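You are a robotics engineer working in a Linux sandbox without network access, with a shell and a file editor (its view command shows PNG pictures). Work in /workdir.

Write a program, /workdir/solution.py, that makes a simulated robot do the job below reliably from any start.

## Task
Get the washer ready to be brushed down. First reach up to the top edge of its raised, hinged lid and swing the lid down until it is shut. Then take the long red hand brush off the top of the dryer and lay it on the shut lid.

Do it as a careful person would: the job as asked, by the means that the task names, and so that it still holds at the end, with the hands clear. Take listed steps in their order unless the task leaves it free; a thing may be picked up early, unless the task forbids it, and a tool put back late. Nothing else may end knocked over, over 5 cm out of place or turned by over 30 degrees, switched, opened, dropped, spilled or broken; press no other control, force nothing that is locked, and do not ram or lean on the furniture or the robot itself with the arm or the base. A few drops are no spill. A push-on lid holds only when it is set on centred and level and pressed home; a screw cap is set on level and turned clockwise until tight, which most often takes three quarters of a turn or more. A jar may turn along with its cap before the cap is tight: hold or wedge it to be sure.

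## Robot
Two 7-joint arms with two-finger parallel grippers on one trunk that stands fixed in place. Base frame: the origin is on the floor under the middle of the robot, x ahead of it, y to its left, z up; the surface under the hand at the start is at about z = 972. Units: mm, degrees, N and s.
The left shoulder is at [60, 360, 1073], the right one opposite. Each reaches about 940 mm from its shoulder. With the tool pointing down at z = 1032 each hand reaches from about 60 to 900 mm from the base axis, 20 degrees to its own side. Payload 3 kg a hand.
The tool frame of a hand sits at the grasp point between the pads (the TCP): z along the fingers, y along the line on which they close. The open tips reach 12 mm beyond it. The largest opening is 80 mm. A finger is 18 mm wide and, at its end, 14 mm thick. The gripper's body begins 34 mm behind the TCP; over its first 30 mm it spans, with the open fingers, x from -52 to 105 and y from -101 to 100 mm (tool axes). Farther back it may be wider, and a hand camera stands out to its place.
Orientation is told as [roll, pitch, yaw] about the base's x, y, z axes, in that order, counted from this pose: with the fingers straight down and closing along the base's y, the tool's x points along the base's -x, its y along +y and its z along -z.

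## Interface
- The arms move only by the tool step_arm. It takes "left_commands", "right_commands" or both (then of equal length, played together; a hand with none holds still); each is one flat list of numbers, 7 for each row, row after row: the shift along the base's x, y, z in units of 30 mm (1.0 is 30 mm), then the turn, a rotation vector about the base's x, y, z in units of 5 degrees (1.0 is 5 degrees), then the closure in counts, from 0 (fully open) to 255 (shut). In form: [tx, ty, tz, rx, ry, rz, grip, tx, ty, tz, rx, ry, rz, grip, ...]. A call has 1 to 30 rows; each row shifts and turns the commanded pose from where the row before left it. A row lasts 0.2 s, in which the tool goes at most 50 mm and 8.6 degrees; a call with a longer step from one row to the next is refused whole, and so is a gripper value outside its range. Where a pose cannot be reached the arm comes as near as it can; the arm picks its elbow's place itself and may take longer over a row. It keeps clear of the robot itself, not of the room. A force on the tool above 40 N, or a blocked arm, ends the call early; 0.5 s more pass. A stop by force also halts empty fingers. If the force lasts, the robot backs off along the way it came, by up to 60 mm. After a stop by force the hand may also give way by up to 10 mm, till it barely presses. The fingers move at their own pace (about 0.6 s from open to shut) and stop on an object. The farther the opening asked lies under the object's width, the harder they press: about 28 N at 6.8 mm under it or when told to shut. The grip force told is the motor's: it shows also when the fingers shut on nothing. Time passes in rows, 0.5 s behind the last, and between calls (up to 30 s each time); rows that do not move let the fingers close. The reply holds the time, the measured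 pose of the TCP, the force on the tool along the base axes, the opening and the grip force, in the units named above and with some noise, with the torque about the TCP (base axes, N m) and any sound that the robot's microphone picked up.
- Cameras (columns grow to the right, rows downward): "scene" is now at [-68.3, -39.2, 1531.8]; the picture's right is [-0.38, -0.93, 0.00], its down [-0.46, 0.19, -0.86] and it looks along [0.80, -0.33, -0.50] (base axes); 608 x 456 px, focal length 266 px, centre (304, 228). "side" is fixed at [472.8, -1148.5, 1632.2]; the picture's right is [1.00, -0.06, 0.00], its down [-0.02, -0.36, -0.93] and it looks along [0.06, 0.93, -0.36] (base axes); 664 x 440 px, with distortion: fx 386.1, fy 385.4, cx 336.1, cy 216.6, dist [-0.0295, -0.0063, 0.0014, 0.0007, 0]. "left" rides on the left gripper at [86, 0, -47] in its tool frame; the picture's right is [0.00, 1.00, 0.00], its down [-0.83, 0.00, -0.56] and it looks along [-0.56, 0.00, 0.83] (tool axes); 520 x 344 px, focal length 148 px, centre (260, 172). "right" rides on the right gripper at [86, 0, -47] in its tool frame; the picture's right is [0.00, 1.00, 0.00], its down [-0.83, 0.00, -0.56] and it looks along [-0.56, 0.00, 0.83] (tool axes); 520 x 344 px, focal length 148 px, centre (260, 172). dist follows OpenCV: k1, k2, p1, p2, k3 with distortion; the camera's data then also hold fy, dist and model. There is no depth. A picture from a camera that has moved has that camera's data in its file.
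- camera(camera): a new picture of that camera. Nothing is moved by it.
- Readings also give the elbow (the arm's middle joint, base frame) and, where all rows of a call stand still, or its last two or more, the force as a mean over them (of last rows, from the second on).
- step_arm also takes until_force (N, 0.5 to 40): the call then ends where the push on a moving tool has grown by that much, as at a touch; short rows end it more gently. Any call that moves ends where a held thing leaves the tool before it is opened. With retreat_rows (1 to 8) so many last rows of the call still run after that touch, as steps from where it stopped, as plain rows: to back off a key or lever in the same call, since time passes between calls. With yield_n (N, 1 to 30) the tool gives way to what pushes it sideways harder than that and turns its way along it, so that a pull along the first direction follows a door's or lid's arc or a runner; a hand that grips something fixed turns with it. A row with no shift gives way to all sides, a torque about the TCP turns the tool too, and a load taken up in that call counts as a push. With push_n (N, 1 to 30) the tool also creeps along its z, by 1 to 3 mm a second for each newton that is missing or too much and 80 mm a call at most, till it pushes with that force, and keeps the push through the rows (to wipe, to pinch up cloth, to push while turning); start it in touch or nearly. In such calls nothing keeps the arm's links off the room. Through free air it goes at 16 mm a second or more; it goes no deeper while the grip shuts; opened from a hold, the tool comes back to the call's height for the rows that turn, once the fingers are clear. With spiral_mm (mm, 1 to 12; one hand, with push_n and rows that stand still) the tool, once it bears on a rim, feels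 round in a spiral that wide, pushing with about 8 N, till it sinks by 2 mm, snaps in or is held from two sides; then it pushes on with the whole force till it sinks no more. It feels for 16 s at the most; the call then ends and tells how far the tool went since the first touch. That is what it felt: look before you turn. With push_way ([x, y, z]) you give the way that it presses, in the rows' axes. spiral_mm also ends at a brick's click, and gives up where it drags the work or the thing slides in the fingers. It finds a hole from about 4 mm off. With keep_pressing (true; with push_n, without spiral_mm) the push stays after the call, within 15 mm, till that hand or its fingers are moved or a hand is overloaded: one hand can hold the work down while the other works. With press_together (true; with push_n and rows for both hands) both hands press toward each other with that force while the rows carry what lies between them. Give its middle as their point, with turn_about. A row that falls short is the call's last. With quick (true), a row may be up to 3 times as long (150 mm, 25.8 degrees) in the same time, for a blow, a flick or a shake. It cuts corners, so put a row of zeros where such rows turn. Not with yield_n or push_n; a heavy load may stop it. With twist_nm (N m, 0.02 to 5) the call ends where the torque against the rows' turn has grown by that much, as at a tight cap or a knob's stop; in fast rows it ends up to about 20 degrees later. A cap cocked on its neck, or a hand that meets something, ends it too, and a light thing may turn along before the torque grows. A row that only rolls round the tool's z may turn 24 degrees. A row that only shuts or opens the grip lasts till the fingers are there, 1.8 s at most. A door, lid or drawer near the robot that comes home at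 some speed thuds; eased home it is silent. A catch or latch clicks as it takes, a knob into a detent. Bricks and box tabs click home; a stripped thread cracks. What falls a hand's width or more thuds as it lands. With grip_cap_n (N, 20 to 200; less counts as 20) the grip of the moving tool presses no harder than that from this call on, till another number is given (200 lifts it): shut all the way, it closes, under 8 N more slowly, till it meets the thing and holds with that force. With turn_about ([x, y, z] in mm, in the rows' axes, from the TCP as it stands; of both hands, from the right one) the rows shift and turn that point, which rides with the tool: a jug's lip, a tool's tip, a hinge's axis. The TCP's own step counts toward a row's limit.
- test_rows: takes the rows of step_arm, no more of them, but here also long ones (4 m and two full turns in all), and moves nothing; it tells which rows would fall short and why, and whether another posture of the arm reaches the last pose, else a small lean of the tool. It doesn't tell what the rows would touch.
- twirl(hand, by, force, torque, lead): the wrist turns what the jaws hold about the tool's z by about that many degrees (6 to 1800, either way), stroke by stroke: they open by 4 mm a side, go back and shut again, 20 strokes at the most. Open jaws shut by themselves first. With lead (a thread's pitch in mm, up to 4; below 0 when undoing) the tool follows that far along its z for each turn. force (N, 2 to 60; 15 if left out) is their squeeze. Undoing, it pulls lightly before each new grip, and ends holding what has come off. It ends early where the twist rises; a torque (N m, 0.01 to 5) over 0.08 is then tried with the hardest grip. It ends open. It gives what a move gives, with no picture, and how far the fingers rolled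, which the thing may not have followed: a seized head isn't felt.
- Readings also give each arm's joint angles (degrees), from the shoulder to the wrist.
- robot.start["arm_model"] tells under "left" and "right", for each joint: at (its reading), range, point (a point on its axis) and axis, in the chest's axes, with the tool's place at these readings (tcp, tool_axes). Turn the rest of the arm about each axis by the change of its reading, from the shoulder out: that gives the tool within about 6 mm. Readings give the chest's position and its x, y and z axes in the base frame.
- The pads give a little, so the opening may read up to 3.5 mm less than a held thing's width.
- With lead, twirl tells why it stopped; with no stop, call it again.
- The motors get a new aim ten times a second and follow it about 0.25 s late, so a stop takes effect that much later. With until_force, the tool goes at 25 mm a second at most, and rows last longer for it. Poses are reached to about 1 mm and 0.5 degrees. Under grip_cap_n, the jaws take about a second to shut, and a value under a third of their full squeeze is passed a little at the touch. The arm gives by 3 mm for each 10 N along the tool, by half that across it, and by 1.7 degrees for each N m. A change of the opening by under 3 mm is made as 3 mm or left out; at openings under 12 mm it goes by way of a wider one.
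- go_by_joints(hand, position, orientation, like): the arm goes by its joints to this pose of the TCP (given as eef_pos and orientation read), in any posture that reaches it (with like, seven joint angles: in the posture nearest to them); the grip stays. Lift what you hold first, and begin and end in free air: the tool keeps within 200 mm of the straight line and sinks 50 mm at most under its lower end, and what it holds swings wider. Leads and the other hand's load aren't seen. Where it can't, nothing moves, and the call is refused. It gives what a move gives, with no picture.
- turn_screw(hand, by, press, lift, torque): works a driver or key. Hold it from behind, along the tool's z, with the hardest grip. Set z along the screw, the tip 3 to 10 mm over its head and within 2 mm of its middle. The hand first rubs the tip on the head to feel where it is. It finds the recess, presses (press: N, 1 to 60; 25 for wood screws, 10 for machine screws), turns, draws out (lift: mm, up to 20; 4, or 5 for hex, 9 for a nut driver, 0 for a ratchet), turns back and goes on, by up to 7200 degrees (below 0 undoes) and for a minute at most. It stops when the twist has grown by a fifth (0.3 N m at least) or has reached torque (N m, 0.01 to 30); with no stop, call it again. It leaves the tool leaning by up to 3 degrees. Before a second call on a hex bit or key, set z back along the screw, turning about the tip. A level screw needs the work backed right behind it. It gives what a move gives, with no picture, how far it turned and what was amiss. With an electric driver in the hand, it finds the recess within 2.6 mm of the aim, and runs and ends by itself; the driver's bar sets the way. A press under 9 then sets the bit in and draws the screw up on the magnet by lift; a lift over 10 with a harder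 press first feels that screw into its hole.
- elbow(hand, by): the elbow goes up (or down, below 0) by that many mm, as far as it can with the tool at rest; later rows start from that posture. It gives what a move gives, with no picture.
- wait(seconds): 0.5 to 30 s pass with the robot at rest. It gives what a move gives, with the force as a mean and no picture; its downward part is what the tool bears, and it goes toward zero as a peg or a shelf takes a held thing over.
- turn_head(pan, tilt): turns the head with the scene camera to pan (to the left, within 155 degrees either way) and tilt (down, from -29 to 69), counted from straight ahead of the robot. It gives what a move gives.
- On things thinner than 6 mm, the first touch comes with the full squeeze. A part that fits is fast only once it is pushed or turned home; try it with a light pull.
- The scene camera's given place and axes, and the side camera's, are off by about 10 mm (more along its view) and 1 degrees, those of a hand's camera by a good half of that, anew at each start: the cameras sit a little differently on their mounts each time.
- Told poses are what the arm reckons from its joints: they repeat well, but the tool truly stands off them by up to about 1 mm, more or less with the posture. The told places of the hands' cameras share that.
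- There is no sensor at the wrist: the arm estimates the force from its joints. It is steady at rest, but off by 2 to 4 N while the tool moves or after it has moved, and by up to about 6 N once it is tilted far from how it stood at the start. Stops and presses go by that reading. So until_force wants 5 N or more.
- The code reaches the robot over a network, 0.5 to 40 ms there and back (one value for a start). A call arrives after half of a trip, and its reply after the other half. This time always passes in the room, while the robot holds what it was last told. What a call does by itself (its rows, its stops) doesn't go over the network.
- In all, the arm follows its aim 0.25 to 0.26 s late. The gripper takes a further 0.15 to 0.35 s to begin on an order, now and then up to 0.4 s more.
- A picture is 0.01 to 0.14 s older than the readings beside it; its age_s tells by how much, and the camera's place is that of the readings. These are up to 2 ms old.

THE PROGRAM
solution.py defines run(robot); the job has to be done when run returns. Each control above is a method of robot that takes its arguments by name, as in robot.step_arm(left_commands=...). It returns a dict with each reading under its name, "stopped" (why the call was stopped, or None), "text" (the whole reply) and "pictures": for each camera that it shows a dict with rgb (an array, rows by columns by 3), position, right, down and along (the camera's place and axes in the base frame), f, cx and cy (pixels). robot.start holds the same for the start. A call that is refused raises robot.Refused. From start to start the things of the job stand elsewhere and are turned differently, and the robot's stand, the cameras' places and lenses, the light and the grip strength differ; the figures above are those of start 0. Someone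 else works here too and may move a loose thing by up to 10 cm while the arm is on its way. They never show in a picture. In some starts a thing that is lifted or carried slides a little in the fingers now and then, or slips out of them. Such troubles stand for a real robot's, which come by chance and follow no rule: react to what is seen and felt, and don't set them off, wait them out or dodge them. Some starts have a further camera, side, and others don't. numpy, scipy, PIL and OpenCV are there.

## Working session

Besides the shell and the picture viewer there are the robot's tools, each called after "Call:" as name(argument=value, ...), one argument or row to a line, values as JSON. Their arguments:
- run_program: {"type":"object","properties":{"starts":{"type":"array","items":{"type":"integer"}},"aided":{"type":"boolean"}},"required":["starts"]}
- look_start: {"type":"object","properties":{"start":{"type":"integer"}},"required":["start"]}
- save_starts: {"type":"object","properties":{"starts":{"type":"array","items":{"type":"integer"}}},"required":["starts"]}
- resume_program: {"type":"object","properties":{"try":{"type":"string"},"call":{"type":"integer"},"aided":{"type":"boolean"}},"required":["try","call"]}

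Start 0 reads:
clock: 0.0
left_eef_pos: [573.1, 360.1, 1306.0]
left_orientation: [0.0, 0.0, 0.0]
left_contact_force: [0.0, 0.0, 0.0]
left_moment: [0.0, 0.0, 0.0]
left_grip_width: 79.9
left_gripper_force: 0.1
left_joint angles: [1.0, -5.7, -0.9, 90.5, -0.1, 95.3, 0.1]
left_elbow: [110.0, 359.9, 1396.1]
right_eef_pos: [573.3, -359.2, 1305.6]
right_orientation: [0.0, 0.1, 0.1]
right_contact_force: [0.0, 0.0, 0.0]
right_moment: [0.0, 0.0, 0.0]
right_grip_width: 79.9
right_gripper_force: 0.1
right_joint angles: [0.1, -5.7, 0.0, 90.5, 0.0, 95.3, 0.0]
right_elbow: [111.1, -360.0, 1395.9]
chest position: [0.0, 0.0, 1073.0]
chest axes: [[1.0, 0.0, 0.0], [0.0, 1.0, 0.0], [0.0, 0.0, 1.0]]
head pan, tilt: [-22.3, 30.2]
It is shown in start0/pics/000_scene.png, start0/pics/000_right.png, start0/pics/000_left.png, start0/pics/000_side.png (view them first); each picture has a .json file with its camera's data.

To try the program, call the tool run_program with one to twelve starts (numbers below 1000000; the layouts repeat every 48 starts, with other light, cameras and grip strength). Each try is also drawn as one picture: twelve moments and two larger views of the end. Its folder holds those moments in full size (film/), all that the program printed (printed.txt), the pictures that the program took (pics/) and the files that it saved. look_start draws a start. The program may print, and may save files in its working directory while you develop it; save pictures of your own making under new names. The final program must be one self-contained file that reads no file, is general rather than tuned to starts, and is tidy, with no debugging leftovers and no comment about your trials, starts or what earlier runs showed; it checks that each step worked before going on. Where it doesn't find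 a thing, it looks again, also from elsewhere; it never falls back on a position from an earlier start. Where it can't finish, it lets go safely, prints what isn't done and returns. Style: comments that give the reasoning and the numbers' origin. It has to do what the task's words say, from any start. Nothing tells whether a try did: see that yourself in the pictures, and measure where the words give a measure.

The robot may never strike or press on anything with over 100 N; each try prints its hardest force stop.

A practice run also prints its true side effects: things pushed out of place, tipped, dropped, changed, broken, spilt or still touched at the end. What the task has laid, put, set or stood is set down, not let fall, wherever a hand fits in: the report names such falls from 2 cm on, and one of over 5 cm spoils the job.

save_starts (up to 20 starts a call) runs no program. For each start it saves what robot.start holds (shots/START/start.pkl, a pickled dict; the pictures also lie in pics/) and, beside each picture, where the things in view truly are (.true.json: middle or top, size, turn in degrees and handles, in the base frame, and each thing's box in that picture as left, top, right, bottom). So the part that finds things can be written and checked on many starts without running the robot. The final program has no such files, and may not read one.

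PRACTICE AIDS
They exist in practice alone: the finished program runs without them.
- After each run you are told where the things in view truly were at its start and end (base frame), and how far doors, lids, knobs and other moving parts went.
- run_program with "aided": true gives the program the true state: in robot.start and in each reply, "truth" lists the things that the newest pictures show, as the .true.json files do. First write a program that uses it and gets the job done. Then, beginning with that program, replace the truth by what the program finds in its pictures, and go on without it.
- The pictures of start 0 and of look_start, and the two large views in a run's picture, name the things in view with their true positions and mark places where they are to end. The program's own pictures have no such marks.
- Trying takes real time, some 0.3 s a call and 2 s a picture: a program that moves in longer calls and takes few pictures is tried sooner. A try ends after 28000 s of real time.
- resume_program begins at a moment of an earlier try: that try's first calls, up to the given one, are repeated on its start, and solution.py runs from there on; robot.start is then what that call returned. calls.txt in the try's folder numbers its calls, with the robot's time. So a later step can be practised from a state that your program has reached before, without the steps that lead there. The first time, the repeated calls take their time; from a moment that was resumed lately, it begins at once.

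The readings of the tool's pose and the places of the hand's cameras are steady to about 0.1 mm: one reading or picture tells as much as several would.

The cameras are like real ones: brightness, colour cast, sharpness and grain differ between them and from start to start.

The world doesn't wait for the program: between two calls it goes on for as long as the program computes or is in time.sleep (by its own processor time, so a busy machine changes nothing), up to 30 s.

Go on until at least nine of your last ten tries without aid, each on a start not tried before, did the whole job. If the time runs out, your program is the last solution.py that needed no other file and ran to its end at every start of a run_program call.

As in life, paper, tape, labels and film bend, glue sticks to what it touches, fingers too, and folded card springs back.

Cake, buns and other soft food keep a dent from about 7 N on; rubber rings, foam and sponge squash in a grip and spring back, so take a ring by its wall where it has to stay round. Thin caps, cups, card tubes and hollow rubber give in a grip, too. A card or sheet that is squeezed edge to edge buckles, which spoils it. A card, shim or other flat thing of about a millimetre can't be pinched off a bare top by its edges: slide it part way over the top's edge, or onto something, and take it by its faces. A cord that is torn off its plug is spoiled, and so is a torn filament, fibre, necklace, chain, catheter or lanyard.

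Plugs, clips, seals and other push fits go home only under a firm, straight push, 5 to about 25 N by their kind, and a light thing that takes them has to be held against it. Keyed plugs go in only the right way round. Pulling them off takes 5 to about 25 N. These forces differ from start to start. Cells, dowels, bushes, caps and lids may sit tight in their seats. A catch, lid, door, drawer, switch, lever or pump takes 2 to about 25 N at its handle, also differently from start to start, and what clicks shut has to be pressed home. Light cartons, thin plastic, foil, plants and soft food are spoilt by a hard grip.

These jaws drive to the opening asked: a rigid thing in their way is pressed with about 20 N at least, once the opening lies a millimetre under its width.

```bash
cd /workdir; ls -laR . | head -50; cat start0/pics/*.json; nproc; free -g; python3 -V; python3 -c "import cv2, numpy, scipy; print(cv2.__version__, numpy.__version__, scipy.__version__)"; pip list 2>/dev/null
```

```text
.:
total 16
drwxr-xr-x  4 agent agent 4096 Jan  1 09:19 .
drwxr-xr-x 22 root  root  4096 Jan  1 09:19 ..
drwxr-xr-x  2 agent agent 4096 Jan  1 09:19 pics
drwxr-xr-x  3 agent agent 4096 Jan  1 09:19 start0

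./pics:
total 8
drwxr-xr-x 2 agent agent 4096 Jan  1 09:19 .
drwxr-xr-x 4 agent agent 4096 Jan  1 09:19 ..

./start0:
total 12
drwxr-xr-x 3 agent agent 4096 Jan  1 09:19 .
drwxr-xr-x 4 agent agent 4096 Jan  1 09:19 ..
drwxr-xr-x 2 agent agent 4096 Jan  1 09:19 pics

./start0/pics:
total 1352
drwxr-xr-x 2 agent agent   4096 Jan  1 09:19 .
drwxr-xr-x 3 agent agent   4096 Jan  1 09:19 ..
-rw-r--r-- 1 agent agent    195 Jan  1  1970 000_left.json
-rw-r--r-- 1 agent agent 226222 Jan  1  1970 000_left.png
-rw-r--r-- 1 agent agent    193 Jan  1  1970 000_right.json
-rw-r--r-- 1 agent agent 272554 Jan  1  1970 000_right.png
-rw-r--r-- 1 agent agent    197 Jan  1  1970 000_scene.json
-rw-r--r-- 1 agent agent 367679 Jan  1  1970 000_scene.png
-rw-r--r-- 1 agent agent    277 Jan  1  1970 000_side.json
-rw-r--r-- 1 agent agent 483502 Jan  1  1970 000_side.png
{"position": [487.4, 361.1, 1354.0], "right": [-0.0004, 1.0, -0.0008], "down": [0.8269, 0.0007, 0.5624], "along": [0.5624, -0.0005, -0.8269], "f": 148.4, "cx": 260.0, "cy": 172.0, "age_s": 0.028}{"position": [486.9, -359.0, 1353.1], "right": [-0.0013, 1.0, -0.0009], "down": [0.8274, 0.0016, 0.5617], "along": [0.5617, -0.0, -0.8274], "f": 148.4, "cx": 260.0, "cy": 172.0, "age_s": 0.048}{"position": [-68.3, -39.2, 1531.8], "right": [-0.3788, -0.9255, 0.0], "down": [-0.4649, 0.1903, -0.8647], "along": [0.8002, -0.3275, -0.5023], "f": 265.6, "cx": 304.0, "cy": 228.0, "age_s": 0.031}{"position": [472.8, -1148.5, 1632.2], "right": [0.9982, -0.0599, 0.0], "down": [-0.0217, -0.3607, -0.9324], "along": [0.0559, 0.9308, -0.3613], "f": 386.1, "cx": 336.1, "cy": 216.6, "fy": 385.4, "dist": [-0.0295, -0.0063, 0.0014, 0.0007, 0], "model": "radial", "age_s": 0.019}2
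               total        used        free      shared  buff/cache   available
Mem:               3           0           3           0           0           3
Swap:              0           0           0
Python 3.13.15
4.12.0 2.3.5 1.16.1
```

View /workdir/start0/pics/000_scene.png

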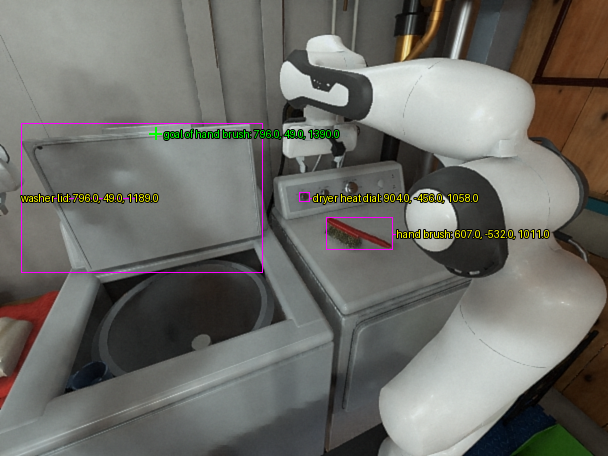

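View /workdir/start0/pics/000_side.png

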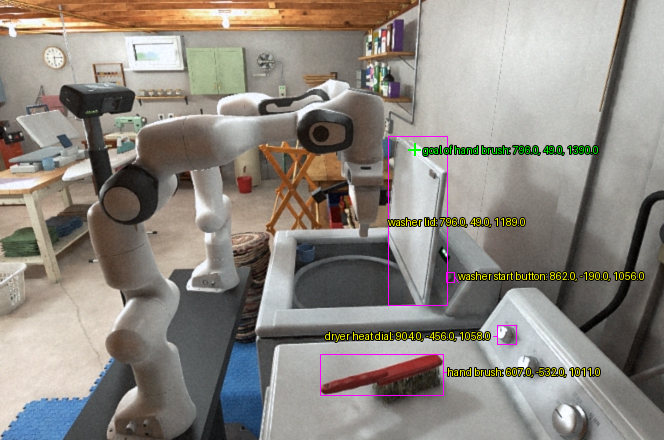

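View /workdir/start0/pics/000_left.png

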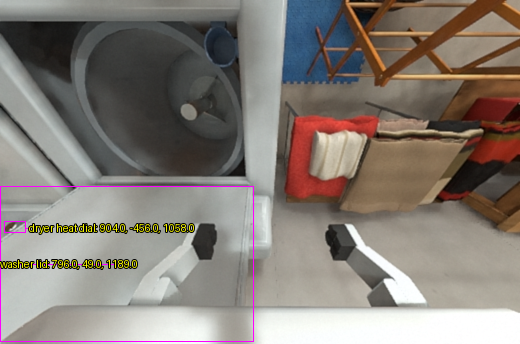

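View /workdir/start0/pics/000_right.png

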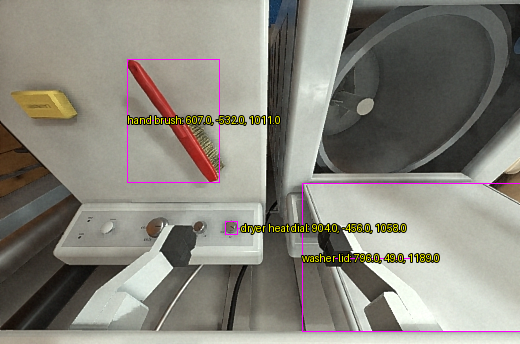

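Call:
save_starts(
  starts=[0,1,2,3,4,5,6,7,8,9,10,11,12,13,14,15,16,17,18,19],
)

```text
shots/0: start.pkl, pics/000_scene.true.json, pics/000_right.true.json, pics/000_left.true.json, pics/000_side.true.json
shots/1: start.pkl, pics/000_scene.true.json, pics/000_right.true.json, pics/000_left.true.json, pics/000_side.true.json
shots/2: start.pkl, pics/000_scene.true.json, pics/000_right.true.json, pics/000_left.true.json, pics/000_side.true.json
shots/3: start.pkl, pics/000_scene.true.json, pics/000_right.true.json, pics/000_left.true.json, pics/000_side.true.json
shots/4: start.pkl, pics/000_scene.true.json, pics/000_right.true.json, pics/000_left.true.json, pics/000_side.true.json
shots/5: start.pkl, pics/000_scene.true.json, pics/000_right.true.json, pics/000_left.true.json, pics/000_side.true.json
shots/6: start.pkl, pics/000_scene.true.json, pics/000_right.true.json, pics/000_left.true.json, pics/000_side.true.json
shots/7: start.pkl, pics/000_scene.true.json, pics/000_right.true.json, pics/000_left.true.json, pics/000_side.true.json
shots/8: start.pkl, pics/000_scene.true.json, pics/000_right.true.json, pics/000_left.true.json, pics/000_side.true.json
shots/9: start.pkl, pics/000_scene.true.json, pics/000_right.true.json, pics/000_left.true.json, pics/000_side.true.json
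shots/10: start.pkl, pics/000_scene.true.json, pics/000_right.true.json, pics/000_left.true.json, pics/000_side.true.json
shots/11: start.pkl, pics/000_scene.true.json, pics/000_right.true.json, pics/000_left.true.json, pics/000_side.true.json
shots/12: start.pkl, pics/000_scene.true.json, pics/000_right.true.json, pics/000_left.true.json, pics/000_side.true.json
shots/13: start.pkl, pics/000_scene.true.json, pics/000_right.true.json, pics/000_left.true.json, pics/000_side.true.json
shots/14: start.pkl, pics/000_scene.true.json, pics/000_right.true.json, pics/000_left.true.json, pics/000_side.true.json
shots/15: start.pkl, pics/000_scene.true.json, pics/000_right.true.json, pics/000_left.true.json, pics/000_side.true.json
shots/16: start.pkl, pics/000_scene.true.json, pics/000_right.true.json, pics/000_left.true.json, pics/000_side.true.json
shots/17: start.pkl, pics/000_scene.true.json, pics/000_right.true.json, pics/000_left.true.json, pics/000_side.true.json
shots/18: start.pkl, pics/000_scene.true.json, pics/000_right.true.json, pics/000_left.true.json, pics/000_side.true.json
shots/19: start.pkl, pics/000_scene.true.json, pics/000_right.true.json, pics/000_left.true.json, pics/000_side.true.json
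```

Call:
look_start(
  start=1,
)

```text
clock: 0.0
left_eef_pos: [573.0, 359.9, 1306.0]
left_orientation: [0.0, 0.0, 0.0]
left_contact_force: [0.0, 0.0, 0.0]
left_moment: [0.0, 0.0, 0.0]
left_grip_width: 80.0
left_gripper_force: 0.0
left_joint angles: [1.0, -5.8, -0.9, 90.5, -0.1, 95.3, 0.1]
left_elbow: [109.9, 359.9, 1396.1]
right_eef_pos: [573.1, -360.0, 1306.7]
right_orientation: [0.0, 0.0, 0.0]
right_contact_force: [0.0, 0.0, 0.0]
right_moment: [0.0, 0.0, 0.0]
right_grip_width: 80.0
right_gripper_force: 0.0
right_joint angles: [0.1, -5.8, -0.1, 90.4, 0.0, 95.3, 0.0]
right_elbow: [110.0, -360.0, 1396.0]
chest position: [0.1, -0.2, 1073.1]
chest axes: [[1.0, 0.0, 0.0], [0.0, 1.0, 0.0], [0.0, 0.0, 1.0]]
head pan, tilt: [-15.2, 32.3]
pictures: runs/002_start1/pics/000_scene.png, runs/002_start1/pics/000_right.png, runs/002_start1/pics/000_left.png, runs/002_start1/pics/000_side.png
```

```bash
cd /workdir; ls shots/0 shots/0/pics; for f in shots/0/pics/*.true.json; do echo $f; cat $f; echo; done; python3 -c "
import pickle
d=pickle.load(open('shots/0/start.pkl','rb'))
for k,v in d.items():
    if k=='pictures':
        for c,p in v.items(): print(c,{a:(b if a!='rgb' else b.shape) for a,b in p.items()})
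    else: print(k,repr(v))
"
```

```text
shots/0:
pics
start.pkl

shots/0/pics:
000_left.json
000_left.png
000_left.true.json
000_right.json
000_right.png
000_right.true.json
000_scene.json
000_scene.png
000_scene.true.json
000_side.json
000_side.png
000_side.true.json
shots/0/pics/000_left.true.json
{"time_s": 0.0, "things": [{"name": "washer lid", "centre": [796.0, 49.0, 1189.0], "handles": [[805.0, 50.0, 1396.0]], "moves": "turns", "axis": [0.0, 1.0, 0.0], "pivot": [788.0, 50.0, 984.0], "now": 92.0, "shut_open": [0.0, 104.0], "box": [0, 186, 253, 341]}, {"name": "hand brush", "centre": [607.0, -532.0, 1011.0], "size": [284.0, 36.0, 78.0], "yaw": 18.0, "tilt": 0, "foot_top_z": [972.0, 1050.0], "handles": [[527.0, -559.0, 1035.0]]}, {"name": "washer start button", "centre": [862.0, -190.0, 1056.0], "handles": [[858.0, -190.0, 1059.0]], "moves": "slides", "axis": [0.9, 0.0, -0.43], "now": -0.0, "shut_open": [0.0, 5.0]}, {"name": "dryer heat dial", "centre": [904.0, -456.0, 1058.0], "handles": [[900.0, -456.0, 1060.0]], "moves": "turns", "axis": [0.9, 0.0, -0.43], "pivot": [914.0, -456.0, 1054.0], "now": 0.0, "shut_open": [0.0, 120.0], "box": [4, 221, 25, 232]}]}
shots/0/pics/000_right.true.json
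{"time_s": 0.0, "things": [{"name": "washer lid", "centre": [796.0, 49.0, 1189.0], "handles": [[805.0, 50.0, 1396.0]], "moves": "turns", "axis": [0.0, 1.0, 0.0], "pivot": [788.0, 50.0, 984.0], "now": 92.0, "shut_open": [0.0, 104.0], "box": [302, 183, 520, 331]}, {"name": "hand brush", "centre": [607.0, -532.0, 1011.0], "size": [284.0, 36.0, 78.0], "yaw": 18.0, "tilt": 0, "foot_top_z": [972.0, 1050.0], "handles": [[527.0, -559.0, 1035.0]], "box": [127, 59, 219, 182]}, {"name": "washer start button", "centre": [862.0, -190.0, 1056.0], "handles": [[858.0, -190.0, 1059.0]], "moves": "slides", "axis": [0.9, 0.0, -0.43], "now": -0.0, "shut_open": [0.0, 5.0]}, {"name": "dryer heat dial", "centre": [904.0, -456.0, 1058.0], "handles": [[900.0, -456.0, 1060.0]], "moves": "turns", "axis": [0.9, 0.0, -0.43], "pivot": [914.0, -456.0, 1054.0], "now": 0.0, "shut_open": [0.0, 120.0], "box": [225, 221, 237, 234]}]}
shots/0/pics/000_scene.true.json
{"time_s": 0.0, "things": [{"name": "washer lid", "centre": [796.0, 49.0, 1189.0], "handles": [[805.0, 50.0, 1396.0]], "moves": "turns", "axis": [0.0, 1.0, 0.0], "pivot": [788.0, 50.0, 984.0], "now": 92.0, "shut_open": [0.0, 104.0], "box": [21, 123, 262, 272]}, {"name": "hand brush", "centre": [607.0, -532.0, 1011.0], "size": [284.0, 36.0, 78.0], "yaw": 18.0, "tilt": 0, "foot_top_z": [972.0, 1050.0], "handles": [[527.0, -559.0, 1035.0]], "box": [326, 217, 392, 249]}, {"name": "washer start button", "centre": [862.0, -190.0, 1056.0], "handles": [[858.0, -190.0, 1059.0]], "moves": "slides", "axis": [0.9, 0.0, -0.43], "now": -0.0, "shut_open": [0.0, 5.0]}, {"name": "dryer heat dial", "centre": [904.0, -456.0, 1058.0], "handles": [[900.0, -456.0, 1060.0]], "moves": "turns", "axis": [0.9, 0.0, -0.43], "pivot": [914.0, -456.0, 1054.0], "now": 0.0, "shut_open":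 [0.0, 120.0], "box": [299, 192, 309, 201]}]}
shots/0/pics/000_side.true.json
{"time_s": 0.0, "things": [{"name": "washer lid", "centre": [796.0, 49.0, 1189.0], "handles": [[805.0, 50.0, 1396.0]], "moves": "turns", "axis": [0.0, 1.0, 0.0], "pivot": [788.0, 50.0, 984.0], "now": 92.0, "shut_open": [0.0, 104.0], "box": [388, 136, 447, 305]}, {"name": "hand brush", "centre": [607.0, -532.0, 1011.0], "size": [284.0, 36.0, 78.0], "yaw": 18.0, "tilt": 0, "foot_top_z": [972.0, 1050.0], "handles": [[527.0, -559.0, 1035.0]], "box": [320, 354, 443, 395]}, {"name": "washer start button", "centre": [862.0, -190.0, 1056.0], "handles": [[858.0, -190.0, 1059.0]], "moves": "slides", "axis": [0.9, 0.0, -0.43], "now": -0.0, "shut_open": [0.0, 5.0], "box": [446, 272, 454, 282]}, {"name": "dryer heat dial", "centre": [904.0, -456.0, 1058.0], "handles": [[900.0, -456.0, 1060.0]], "moves": "turns", "axis": [0.9, 0.0, -0.43], "pivot": [914.0, -456.0, 1054.0], "now": 0.0, "shut_open": [0.0, 120.0], "box": [497, 325, 516, 344]}]}
stopped None
text 'clock: 0.0\nleft_eef_pos: [573.1, 360.1, 1306.0]\nleft_orientation: [0.0, 0.0, 0.0]\nleft_contact_force: [0.0, 0.0, 0.0]\nleft_moment: [0.0, 0.0, 0.0]\nleft_grip_width: 79.9\nleft_gripper_force: 0.1\nleft_joint angles: [1.0, -5.7, -0.9, 90.5, -0.1, 95.3, 0.1]\nleft_elbow: [110.0, 359.9, 1396.1]\nright_eef_pos: [573.3, -359.2, 1305.6]\nright_orientation: [0.0, 0.1, 0.1]\nright_contact_force: [0.0, 0.0, 0.0]\nright_moment: [0.0, 0.0, 0.0]\nright_grip_width: 79.9\nright_gripper_force: 0.1\nright_joint angles: [0.1, -5.7, 0.0, 90.5, 0.0, 95.3, 0.0]\nright_elbow: [111.1, -360.0, 1395.9]\nchest position: [0.0, 0.0, 1073.0]\nchest axes: [[1.0, 0.0, 0.0], [0.0, 1.0, 0.0], [0.0, 0.0, 1.0]]\nhead pan, tilt: [-22.3, 30.2]'
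clock 0.0
left_eef_pos [573.1, 360.1, 1306.0]
left_orientation [0.0, 0.0, 0.0]
left_contact_force [0.0, 0.0, 0.0]
left_moment [0.0, 0.0, 0.0]
left_grip_width 79.9
left_gripper_force 0.1
left_joint angles [1.0, -5.7, -0.9, 90.5, -0.1, 95.3, 0.1]
left_elbow [110.0, 359.9, 1396.1]
right_eef_pos [573.3, -359.2, 1305.6]
right_orientation [0.0, 0.1, 0.1]
right_contact_force [0.0, 0.0, 0.0]
right_moment [0.0, 0.0, 0.0]
right_grip_width 79.9
right_gripper_force 0.1
right_joint angles [0.1, -5.7, 0.0, 90.5, 0.0, 95.3, 0.0]
right_elbow [111.1, -360.0, 1395.9]
chest position [0.0, 0.0, 1073.0]
chest axes [[1.0, 0.0, 0.0], [0.0, 1.0, 0.0], [0.0, 0.0, 1.0]]
head pan, tilt [-22.3, 30.2]
scene {'position': array([ -68.3,  -39.2, 1531.8]), 'right': array([-0.3788, -0.9255,  0.    ]), 'down': array([-0.4649,  0.1903, -0.8647]), 'along': array([ 0.8002, -0.3275, -0.5023]), 'f': 265.6, 'cx': 304.0, 'cy': 228.0, 'age_s': 0.031, 'rgb': (456, 608, 3)}
right {'position': array([ 486.9, -359. , 1353.1]), 'right': array([-1.3e-03,  1.0e+00, -9.0e-04]), 'down': array([0.8274, 0.0016, 0.5617]), 'along': array([ 0.5617, -0.    , -0.8274]), 'f': 148.4, 'cx': 260.0, 'cy': 172.0, 'age_s': 0.048, 'rgb': (344, 520, 3)}
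left {'position': array([ 487.4,  361.1, 1354. ]), 'right': array([-4.e-04,  1.e+00, -8.e-04]), 'down': array([8.269e-01, 7.000e-04, 5.624e-01]), 'along': array([ 5.624e-01, -5.000e-04, -8.269e-01]), 'f': 148.4, 'cx': 260.0, 'cy': 172.0, 'age_s': 0.028, 'rgb': (344, 520, 3)}
side {'position': array([  472.8, -1148.5,  1632.2]), 'right': array([ 0.9982, -0.0599,  0.    ]), 'down': array([-0.0217, -0.3607, -0.9324]), 'along': array([ 0.0559,  0.9308, -0.3613]), 'f': 386.1, 'cx': 336.1, 'cy': 216.6, 'fy': 385.4, 'dist': array([-0.0295, -0.0063,  0.0014,  0.0007,  0.    ]), 'model': 'radial', 'age_s': 0.019, 'rgb': (440, 664, 3)}
arm_model {'left': {'at': [0.95, -5.74, -0.89, 90.46, -0.1, 95.29, 0.07], 'range': [[-164.0, 164.0], [-99.0, 99.0], [-164.0, 164.0], [6.0, 174.0], [-164.0, 164.0], [-33.0, 179.0], [-209.0, 119.0]], 'point': [[60.0, 360.0, 0.0], [60.0, 360.0, 0.0], [28.4, 360.5, 314.4], [110.5, 360.4, 322.7], [485.2, 360.2, 440.2], [485.2, 360.2, 440.2], [573.2, 360.1, 333.1]], 'axis': [[0.0, 0.0, -1.0], [0.0167, 0.9999, 0.0], [0.1001, -0.0017, -0.995], [0.0012, 1.0, -0.0016], [-0.9958, 0.0011, -0.092], [0.0011, 1.0, 0.0002], [0.0001, -0.0002, 1.0]], 'slides': [False, False, False, False, False, False, False], 'tcp': [573.2, 360.1, 233.1], 'tool_axes': [[-1.0, -0.0002, 0.0001], [-0.0002, 1.0, 0.0002], [-0.0001, 0.0002, -1.0]]}, 'right': {'at': [0.09, -5.73, -0.02, 90.51, -0.01, 95.28, -0.01], 'range': [[-164.0, 164.0], [-99.0, 99.0], [-164.0, 164.0], [6.0, 174.0], [-164.0, 164.0], [-33.0, 179.0], [-209.0, 119.0]], 'point': [[60.0, -360.0, 0.0], [60.0, -360.0, 0.0], [28.4, -360.0, 314.4], [110.5, -359.9, 322.7], [485.4, -359.5, 439.7], [485.4, -359.5, 439.7], [573.3, -359.4, 332.7]], 'axis': [[0.0, 0.0, 1.0], [-0.0015, 1.0, 0.0], [-0.0999, -0.0001, 0.995], [-0.0012, 1.0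, 0.0], [0.9959, 0.0012, 0.0909], [-0.0012, 1.0, -0.0002], [-0.001, -0.0002, -1.0]], 'slides': [False, False, False, False, False, False, False], 'tcp': [573.2, -359.4, 232.6], 'tool_axes': [[-1.0, -0.0013, 0.001], [-0.0013, 1.0, -0.0002], [-0.001, -0.0002, -1.0]]}}
```

Call:
save_starts(
  starts=[20,21,22,23,24,25,26,27,28,29,30,31],
)

```text
shots/20: start.pkl, pics/000_scene.true.json, pics/000_right.true.json, pics/000_left.true.json, pics/000_side.true.json
shots/21: start.pkl, pics/000_scene.true.json, pics/000_right.true.json, pics/000_left.true.json, pics/000_side.true.json
shots/22: start.pkl, pics/000_scene.true.json, pics/000_right.true.json, pics/000_left.true.json, pics/000_side.true.json
shots/23: start.pkl, pics/000_scene.true.json, pics/000_right.true.json, pics/000_left.true.json, pics/000_side.true.json
shots/24: start.pkl, pics/000_scene.true.json, pics/000_right.true.json, pics/000_left.true.json, pics/000_side.true.json
shots/25: start.pkl, pics/000_scene.true.json, pics/000_right.true.json, pics/000_left.true.json, pics/000_side.true.json
shots/26: start.pkl, pics/000_scene.true.json, pics/000_right.true.json, pics/000_left.true.json, pics/000_side.true.json
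shots/27: start.pkl, pics/000_scene.true.json, pics/000_right.true.json, pics/000_left.true.json, pics/000_side.true.json
shots/28: start.pkl, pics/000_scene.true.json, pics/000_right.true.json, pics/000_left.true.json, pics/000_side.true.json
shots/29: start.pkl, pics/000_scene.true.json, pics/000_right.true.json, pics/000_left.true.json, pics/000_side.true.json
shots/30: start.pkl, pics/000_scene.true.json, pics/000_right.true.json, pics/000_left.true.json, pics/000_side.true.json
shots/31: start.pkl, pics/000_scene.true.json, pics/000_right.true.json, pics/000_left.true.json, pics/000_side.true.json
```

```bash
cd /workdir; mkdir -p dev; cat > dev/summ.py <<'E'
import pickle,json,glob,os
for s in range(32):
    d=pickle.load(open(f'shots/{s}/start.pkl','rb'))
    T={}
    for f in glob.glob(f'shots/{s}/pics/*.true.json'):
        for t in json.load(open(f))['things']: T[t['name']]=t
    L=T['washer lid'];B=T.get('hand brush',{})
    print(s,'piv',L['pivot'],'ax',L['axis'],L['now'],L['shut_open'],'h',L['handles'][0],'| B',B.get('centre'),B.get('size'),B.get('yaw'),B.get('foot_top_z'),B.get('handles'),'|',list(d['pictures']),d['left_eef_pos'],d['right_eef_pos'],d['chest position'],d['head pan, tilt'],[n for n in T if n not in('washer lid','hand brush')])
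E
python3 dev/summ.py
```

```text
0 piv [788.0, 50.0, 984.0] ax [0.0, 1.0, 0.0] 92.0 [0.0, 104.0] h [805.0, 50.0, 1396.0] | B [607.0, -532.0, 1011.0] [284.0, 36.0, 78.0] 18.0 [972.0, 1050.0] [[527.0, -559.0, 1035.0]] | ['scene', 'right', 'left', 'side'] [573.1, 360.1, 1306.0] [573.3, -359.2, 1305.6] [0.0, 0.0, 1073.0] [-22.3, 30.2] ['washer start button', 'dryer heat dial']
1 piv [788.0, 50.0, 984.0] ax [0.0, 1.0, 0.0] 92.0 [0.0, 104.0] h [805.0, 50.0, 1396.0] | B [661.0, -484.0, 1011.0] [284.0, 36.0, 78.0] -1.0 [972.0, 1050.0] [[577.0, -482.0, 1035.0]] | ['scene', 'right', 'left', 'side'] [573.0, 359.9, 1306.0] [573.1, -360.0, 1306.7] [0.1, -0.2, 1073.1] [-15.2, 32.3] ['washer load size dial', 'dryer heat dial']
2 piv [788.0, 50.0, 984.0] ax [0.0, 1.0, 0.0] 92.0 [0.0, 104.0] h [805.0, 50.0, 1396.0] | B [506.0, -493.0, 1011.0] [284.0, 36.0, 78.0] 173.0 [972.0, 1050.0] [[590.0, -503.0, 1035.0]] | ['scene', 'right', 'left', 'side'] [572.9, 360.4, 1306.3] [573.0, -360.1, 1306.4] [0.1, -0.1, 1073.1] [-15.4, 25.0] ['washer load size dial', 'dryer heat dial', 'laundry soap bar']
3 piv [838.0, 50.0, 984.0] ax [0.0, 1.0, 0.0] 92.0 [0.0, 104.0] h [855.0, 50.0, 1396.0] | B [845.0, -502.0, 1011.0] [284.0, 36.0, 78.0] 124.0 [972.0, 1050.0] [[893.0, -572.0, 1035.0]] | ['scene', 'right', 'left', 'side'] [572.9, 360.0, 1306.3] [573.1, -359.7, 1306.3] [0.1, -0.2, 1072.9] [-14.4, 28.3] ['laundry soap bar']
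4 piv [888.0, 350.0, 984.0] ax [0.0, 1.0, 0.0] 92.0 [0.0, 104.0] h [905.0, 350.0, 1396.0] | B [575.0, -257.0, 1011.0] [284.0, 36.0, 78.0] 87.0 [972.0, 1050.0] [[571.0, -341.0, 1035.0]] | ['scene', 'right', 'left', 'side'] [258.1, 215.8, 1561.8] [573.3, -359.3, 1305.4] [0.1, 0.1, 1073.1] [-4.0, 29.7] ['laundry soap bar']
5 piv [788.0, 0.0, 984.0] ax [0.0, 1.0, 0.0] 92.0 [0.0, 104.0] h [805.0, 0.0, 1396.0] | B [670.0, -689.0, 1011.0] [284.0, 36.0, 78.0] 48.0 [972.0, 1050.0] [[613.0, -751.0, 1035.0]] | ['scene', 'right', 'left', 'side'] [572.6, 360.2, 1306.8] [572.5, -359.7, 1306.3] [0.1, 0.0, 1073.1] [-10.0, 29.0] ['washer start button', 'dryer heat dial']
6 piv [888.0, 250.0, 984.0] ax [0.0, 1.0, 0.0] 92.0 [0.0, 104.0] h [905.0, 250.0, 1396.0] | B [854.0, -242.0, 1011.0] [284.0, 36.0, 78.0] -105.0 [972.0, 1050.0] [[875.0, -160.0, 1035.0]] | ['scene', 'right', 'left', 'side'] [573.1, 360.6, 1305.7] [573.1, -359.8, 1306.3] [-0.1, 0.1, 1073.1] [1.4, 22.1] ['laundry soap bar']
7 piv [888.0, 350.0, 984.0] ax [0.0, 1.0, 0.0] 92.0 [0.0, 104.0] h [905.0, 350.0, 1396.0] | B [863.0, -394.0, 1011.0] [284.0, 36.0, 78.0] 75.0 [972.0, 1050.0] [[841.0, -475.0, 1035.0]] | ['scene', 'right', 'left', 'side'] [258.4, 214.8, 1562.8] [573.4, -360.7, 1306.5] [-0.0, -0.1, 1073.2] [4.3, 27.3] ['laundry soap bar']
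8 piv [788.0, 50.0, 984.0] ax [0.0, 1.0, 0.0] 92.0 [0.0, 104.0] h [805.0, 50.0, 1396.0] | B [704.0, -730.0, 1011.0] [284.0, 36.0, 78.0] -115.0 [972.0, 1050.0] [[740.0, -653.0, 1035.0]] | ['scene', 'right', 'left', 'side'] [573.2, 360.0, 1306.1] [572.9, -360.1, 1306.3] [-0.0, 0.1, 1073.1] [-22.1, 31.0] ['washer load size dial', 'dryer heat dial']
9 piv [788.0, 250.0, 984.0] ax [0.0, 1.0, 0.0] 92.0 [0.0, 104.0] h [805.0, 250.0, 1396.0] | B [477.0, -243.0, 1011.0] [284.0, 36.0, 78.0] 2.0 [972.0, 1050.0] [[393.0, -246.0, 1035.0]] | ['scene', 'right', 'left', 'side'] [266.8, 204.5, 1562.3] [573.1, -359.7, 1306.4] [-0.1, 0.1, 1072.9] [-2.0, 27.0] ['laundry soap bar', 'dryer wrinkle care dial', 'dryer heat dial', 'dryer timer dial']
10 piv [888.0, 250.0, 984.0] ax [0.0, 1.0, 0.0] 92.0 [0.0, 104.0] h [905.0, 250.0, 1396.0] | B [851.0, -211.0, 1011.0] [284.0, 36.0, 78.0] 152.0 [972.0, 1050.0] [[926.0, -251.0, 1035.0]] | ['scene', 'right', 'left', 'side'] [264.5, 206.6, 1562.1] [573.5, -360.8, 1306.0] [0.0, -0.1, 1073.1] [-7.4, 30.5] ['laundry soap bar']
11 piv [838.0, 300.0, 984.0] ax [0.0, 1.0, 0.0] 92.0 [0.0, 104.0] h [855.0, 300.0, 1396.0] | B [698.0, -164.0, 1011.0] [284.0, 36.0, 78.0] -35.0 [972.0, 1050.0] [[629.0, -116.0, 1035.0]] | ['scene', 'right', 'left', 'side'] [248.9, 226.0, 1562.6] [573.4, -360.3, 1305.5] [-0.1, 0.1, 1072.9] [7.3, 22.6] ['laundry soap bar']
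12 piv [888.0, 250.0, 984.0] ax [0.0, 1.0, 0.0] 92.0 [0.0, 104.0] h [905.0, 250.0, 1396.0] | B [761.0, -241.0, 1011.0] [284.0, 36.0, 78.0] -92.0 [972.0, 1050.0] [[764.0, -157.0, 1035.0]] | ['scene', 'right', 'left', 'side'] [271.8, 197.8, 1562.1] [573.2, -360.2, 1305.6] [0.1, -0.0, 1073.0] [1.0, 27.2] ['laundry soap bar']
13 piv [838.0, 200.0, 984.0] ax [0.0, 1.0, 0.0] 92.0 [0.0, 104.0] h [855.0, 200.0, 1396.0] | B [618.0, -404.0, 1011.0] [284.0, 36.0, 78.0] 38.0 [972.0, 1050.0] [[551.0, -457.0, 1035.0]] | ['scene', 'right', 'left', 'side'] [573.0, 360.0, 1306.5] [573.3, -360.4, 1306.5] [-0.0, 0.1, 1073.2] [-9.5, 27.5] ['washer load size dial', 'laundry soap bar']
14 piv [788.0, 50.0, 984.0] ax [0.0, 1.0, 0.0] 92.0 [0.0, 104.0] h [805.0, 50.0, 1396.0] | B [535.0, -483.0, 1011.0] [284.0, 36.0, 78.0] -36.0 [972.0, 1050.0] [[467.0, -433.0, 1035.0]] | ['scene', 'right', 'left', 'side'] [572.6, 360.2, 1306.6] [573.2, -360.0, 1306.5] [-0.1, 0.1, 1073.0] [-17.6, 26.2] ['washer start button', 'dryer heat dial', 'laundry soap bar']
15 piv [788.0, 50.0, 984.0] ax [0.0, 1.0, 0.0] 92.0 [0.0, 104.0] h [805.0, 50.0, 1396.0] | B [507.0, -448.0, 1011.0] [284.0, 36.0, 78.0] 42.0 [972.0, 1050.0] [[444.0, -505.0, 1035.0]] | ['scene', 'right', 'left', 'side'] [572.8, 360.7, 1306.4] [572.9, -360.2, 1306.2] [-0.0, 0.1, 1073.1] [-20.7, 28.3] ['washer load size dial', 'laundry soap bar', 'dryer heat dial']
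16 piv [788.0, 50.0, 984.0] ax [0.0, 1.0, 0.0] 92.0 [0.0, 104.0] h [805.0, 50.0, 1396.0] | B [550.0, -523.0, 1011.0] [284.0, 36.0, 78.0] 159.0 [972.0, 1050.0] [[629.0, -554.0, 1035.0]] | ['scene', 'right', 'left', 'side'] [573.0, 360.3, 1306.1] [573.2, -360.3, 1305.6] [0.0, -0.1, 1073.1] [-14.1, 25.6] ['washer start button', 'dryer heat dial', 'laundry soap bar']
17 piv [838.0, 100.0, 984.0] ax [0.0, 1.0, 0.0] 92.0 [0.0, 104.0] h [855.0, 100.0, 1396.0] | B [620.0, -338.0, 1011.0] [284.0, 36.0, 78.0] 2.0 [972.0, 1050.0] [[536.0, -342.0, 1035.0]] | ['scene', 'right', 'left', 'side'] [573.5, 361.0, 1306.2] [573.3, -360.0, 1306.7] [-0.1, 0.1, 1073.1] [-12.4, 33.1] ['laundry soap bar', 'washer load size dial']
18 piv [838.0, 400.0, 984.0] ax [0.0, 1.0, 0.0] 92.0 [0.0, 104.0] h [855.0, 400.0, 1396.0] | B [792.0, -397.0, 1011.0] [284.0, 36.0, 78.0] 46.0 [972.0, 1050.0] [[733.0, -458.0, 1035.0]] | ['scene', 'right', 'left', 'side'] [226.7, 248.6, 1562.8] [573.3, -360.3, 1306.8] [-0.0, -0.1, 1073.1] [-0.1, 29.3] ['laundry soap bar']
19 piv [788.0, 50.0, 984.0] ax [0.0, 1.0, 0.0] 92.0 [0.0, 104.0] h [805.0, 50.0, 1396.0] | B [648.0, -480.0, 1011.0] [284.0, 36.0, 78.0] 136.0 [972.0, 1050.0] [[709.0, -539.0, 1035.0]] | ['scene', 'right', 'left', 'side'] [573.3, 360.1, 1306.4] [573.0, -360.4, 1306.9] [0.1, -0.0, 1073.0] [-15.3, 27.3] ['washer start button', 'dryer heat dial']
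20 piv [838.0, 400.0, 984.0] ax [0.0, 1.0, 0.0] 92.0 [0.0, 104.0] h [855.0, 400.0, 1396.0] | B [568.0, -350.0, 1011.0] [284.0, 36.0, 78.0] 168.0 [972.0, 1050.0] [[651.0, -367.0, 1035.0]] | ['scene', 'right', 'left', 'side'] [239.9, 235.2, 1562.3] [573.2, -360.8, 1306.1] [0.1, 0.2, 1073.0] [-0.7, 27.0] ['laundry soap bar']
21 piv [788.0, 50.0, 984.0] ax [0.0, 1.0, 0.0] 92.0 [0.0, 104.0] h [805.0, 50.0, 1396.0] | B [648.0, -435.0, 1011.0] [284.0, 36.0, 78.0] 38.0 [972.0, 1050.0] [[581.0, -487.0, 1035.0]] | ['scene', 'right', 'left', 'side'] [573.4, 360.1, 1306.1] [573.0, -359.8, 1306.5] [-0.1, -0.0, 1073.1] [-9.7, 23.2] ['washer start button', 'dryer heat dial']
22 piv [788.0, 50.0, 984.0] ax [0.0, 1.0, 0.0] 92.0 [0.0, 104.0] h [805.0, 50.0, 1396.0] | B [522.0, -461.0, 1011.0] [284.0, 36.0, 78.0] -171.0 [972.0, 1050.0] [[606.0, -447.0, 1035.0]] | ['scene', 'right', 'left', 'side'] [573.2, 359.9, 1306.3] [573.3, -360.3, 1306.8] [-0.1, 0.0, 1072.9] [-21.1, 27.1] ['laundry soap bar', 'dryer heat dial']
23 piv [788.0, 50.0, 984.0] ax [0.0, 1.0, 0.0] 92.0 [0.0, 104.0] h [805.0, 50.0, 1396.0] | B [534.0, -514.0, 1011.0] [284.0, 36.0, 78.0] 116.0 [972.0, 1050.0] [[571.0, -590.0, 1035.0]] | ['scene', 'right', 'left', 'side'] [572.8, 360.5, 1306.0] [573.1, -359.9, 1306.6] [0.1, -0.0, 1072.9] [-15.1, 26.4] ['washer load size dial', 'washer temperature dial', 'dryer heat dial']
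24 piv [788.0, 50.0, 984.0] ax [0.0, 1.0, 0.0] 92.0 [0.0, 104.0] h [805.0, 50.0, 1396.0] | B [438.0, -439.0, 1011.0] [284.0, 36.0, 78.0] -119.0 [972.0, 1050.0] [[479.0, -365.0, 1035.0]] | ['scene', 'right', 'left', 'side'] [573.2, 359.8, 1306.1] [573.2, -360.1, 1306.1] [-0.0, -0.0, 1073.0] [-17.7, 27.5] ['washer start button', 'dryer heat dial', 'laundry soap bar']
25 piv [838.0, 300.0, 984.0] ax [0.0, 1.0, 0.0] 92.0 [0.0, 104.0] h [855.0, 300.0, 1396.0] | B [769.0, -307.0, 1011.0] [284.0, 36.0, 78.0] 70.0 [972.0, 1050.0] [[740.0, -387.0, 1035.0]] | ['scene', 'right', 'left', 'side'] [249.4, 225.6, 1562.0] [573.2, -360.1, 1306.0] [0.0, 0.1, 1073.2] [-2.6, 25.3] ['laundry soap bar']
26 piv [838.0, 50.0, 984.0] ax [0.0, 1.0, 0.0] 92.0 [0.0, 104.0] h [855.0, 50.0, 1396.0] | B [531.0, -458.0, 1011.0] [284.0, 36.0, 78.0] -133.0 [972.0, 1050.0] [[589.0, -396.0, 1035.0]] | ['scene', 'right', 'left', 'side'] [573.1, 360.0, 1306.5] [573.3, -360.0, 1306.9] [-0.0, -0.1, 1073.0] [-16.5, 25.1] ['washer load size dial', 'washer temperature dial']
27 piv [888.0, 250.0, 984.0] ax [0.0, 1.0, 0.0] 92.0 [0.0, 104.0] h [905.0, 250.0, 1396.0] | B [583.0, -246.0, 1011.0] [284.0, 36.0, 78.0] -174.0 [972.0, 1050.0] [[668.0, -238.0, 1035.0]] | ['scene', 'right', 'left', 'side'] [573.1, 360.0, 1306.1] [573.4, -360.2, 1306.5] [0.0, 0.0, 1073.0] [-8.2, 34.4] ['laundry soap bar']
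28 piv [788.0, 250.0, 984.0] ax [0.0, 1.0, 0.0] 92.0 [0.0, 104.0] h [805.0, 250.0, 1396.0] | B [802.0, -266.0, 1011.0] [284.0, 36.0, 78.0] -120.0 [972.0, 1050.0] [[845.0, -193.0, 1035.0]] | ['scene', 'right', 'left', 'side'] [273.0, 195.2, 1562.0] [573.2, -360.2, 1306.1] [0.0, 0.1, 1073.0] [6.4, 26.9] ['laundry soap bar', 'dryer wrinkle care dial', 'dryer heat dial', 'dryer timer dial']
29 piv [888.0, 250.0, 984.0] ax [0.0, 1.0, 0.0] 92.0 [0.0, 104.0] h [905.0, 250.0, 1396.0] | B [818.0, -294.0, 1011.0] [284.0, 36.0, 78.0] 1.0 [972.0, 1050.0] [[734.0, -296.0, 1035.0]] | ['scene', 'right', 'left', 'side'] [573.1, 360.3, 1306.1] [573.1, -360.0, 1305.4] [0.1, 0.1, 1073.0] [3.2, 29.7] ['laundry soap bar']
30 piv [788.0, 50.0, 984.0] ax [0.0, 1.0, 0.0] 92.0 [0.0, 104.0] h [805.0, 50.0, 1396.0] | B [469.0, -601.0, 1011.0] [284.0, 36.0, 78.0] 44.0 [972.0, 1050.0] [[408.0, -660.0, 1035.0]] | ['scene', 'right', 'left', 'side'] [573.6, 359.7, 1306.2] [573.6, -360.2, 1305.7] [0.1, 0.0, 1073.0] [-23.6, 30.9] ['washer start button', 'dryer heat dial', 'laundry soap bar']
31 piv [788.0, 50.0, 984.0] ax [0.0, 1.0, 0.0] 92.0 [0.0, 104.0] h [805.0, 50.0, 1396.0] | B [764.0, -485.0, 1011.0] [284.0, 36.0, 78.0] -59.0 [972.0, 1050.0] [[720.0, -413.0, 1035.0]] | ['scene', 'right', 'left', 'side'] [573.0, 359.9, 1307.0] [573.2, -360.2, 1306.1] [0.2, -0.0, 1073.0] [-9.4, 28.5] ['washer start button', 'dryer heat dial']
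```

```bash
cd /workdir; cat > dev/mont.py <<'E'
import sys,cv2,numpy as np,pickle
def mont(ims,cols,scale=1.0,labels=None):
    h=max(i.shape[0] for i in ims); w=max(i.shape[1] for i in ims)
    rows=(len(ims)+cols-1)//cols
    M=np.zeros((rows*h,cols*w,3),np.uint8)
    for k,i in enumerate(ims):
        i=i.copy()
        if labels: cv2.putText(i,str(labels[k]),(5,22),0,0.7,(0,255,255),2)
        M[k//cols*h:k//cols*h+i.shape[0],k%cols*w:k%cols*w+i.shape[1]]=i
    return cv2.resize(M,None,fx=scale,fy=scale,interpolation=cv2.INTER_AREA if scale<1 else cv2.INTER_CUBIC)
if __name__=='__main__':
    cam=sys.argv[1]; ss=list(range(int(sys.argv[2]),int(sys.argv[3])))
    ims=[];lab=[]
    for s in ss:
        d=pickle.load(open(f'shots/{s}/start.pkl','rb'))
        if cam in d['pictures']: ims.append(d['pictures'][cam]['rgb'][:,:,::-1]);lab.append(s)
    cv2.imwrite(sys.argv[4],mont(ims,4 if len(ims)>9 else 3,float(sys.argv[5]),lab))
E
python3 dev/mont.py scene 0 12 dev/m1.png 0.8; python3 dev/mont.py right 0 16 dev/m2.png 0.9
```

```text
(no output)
```

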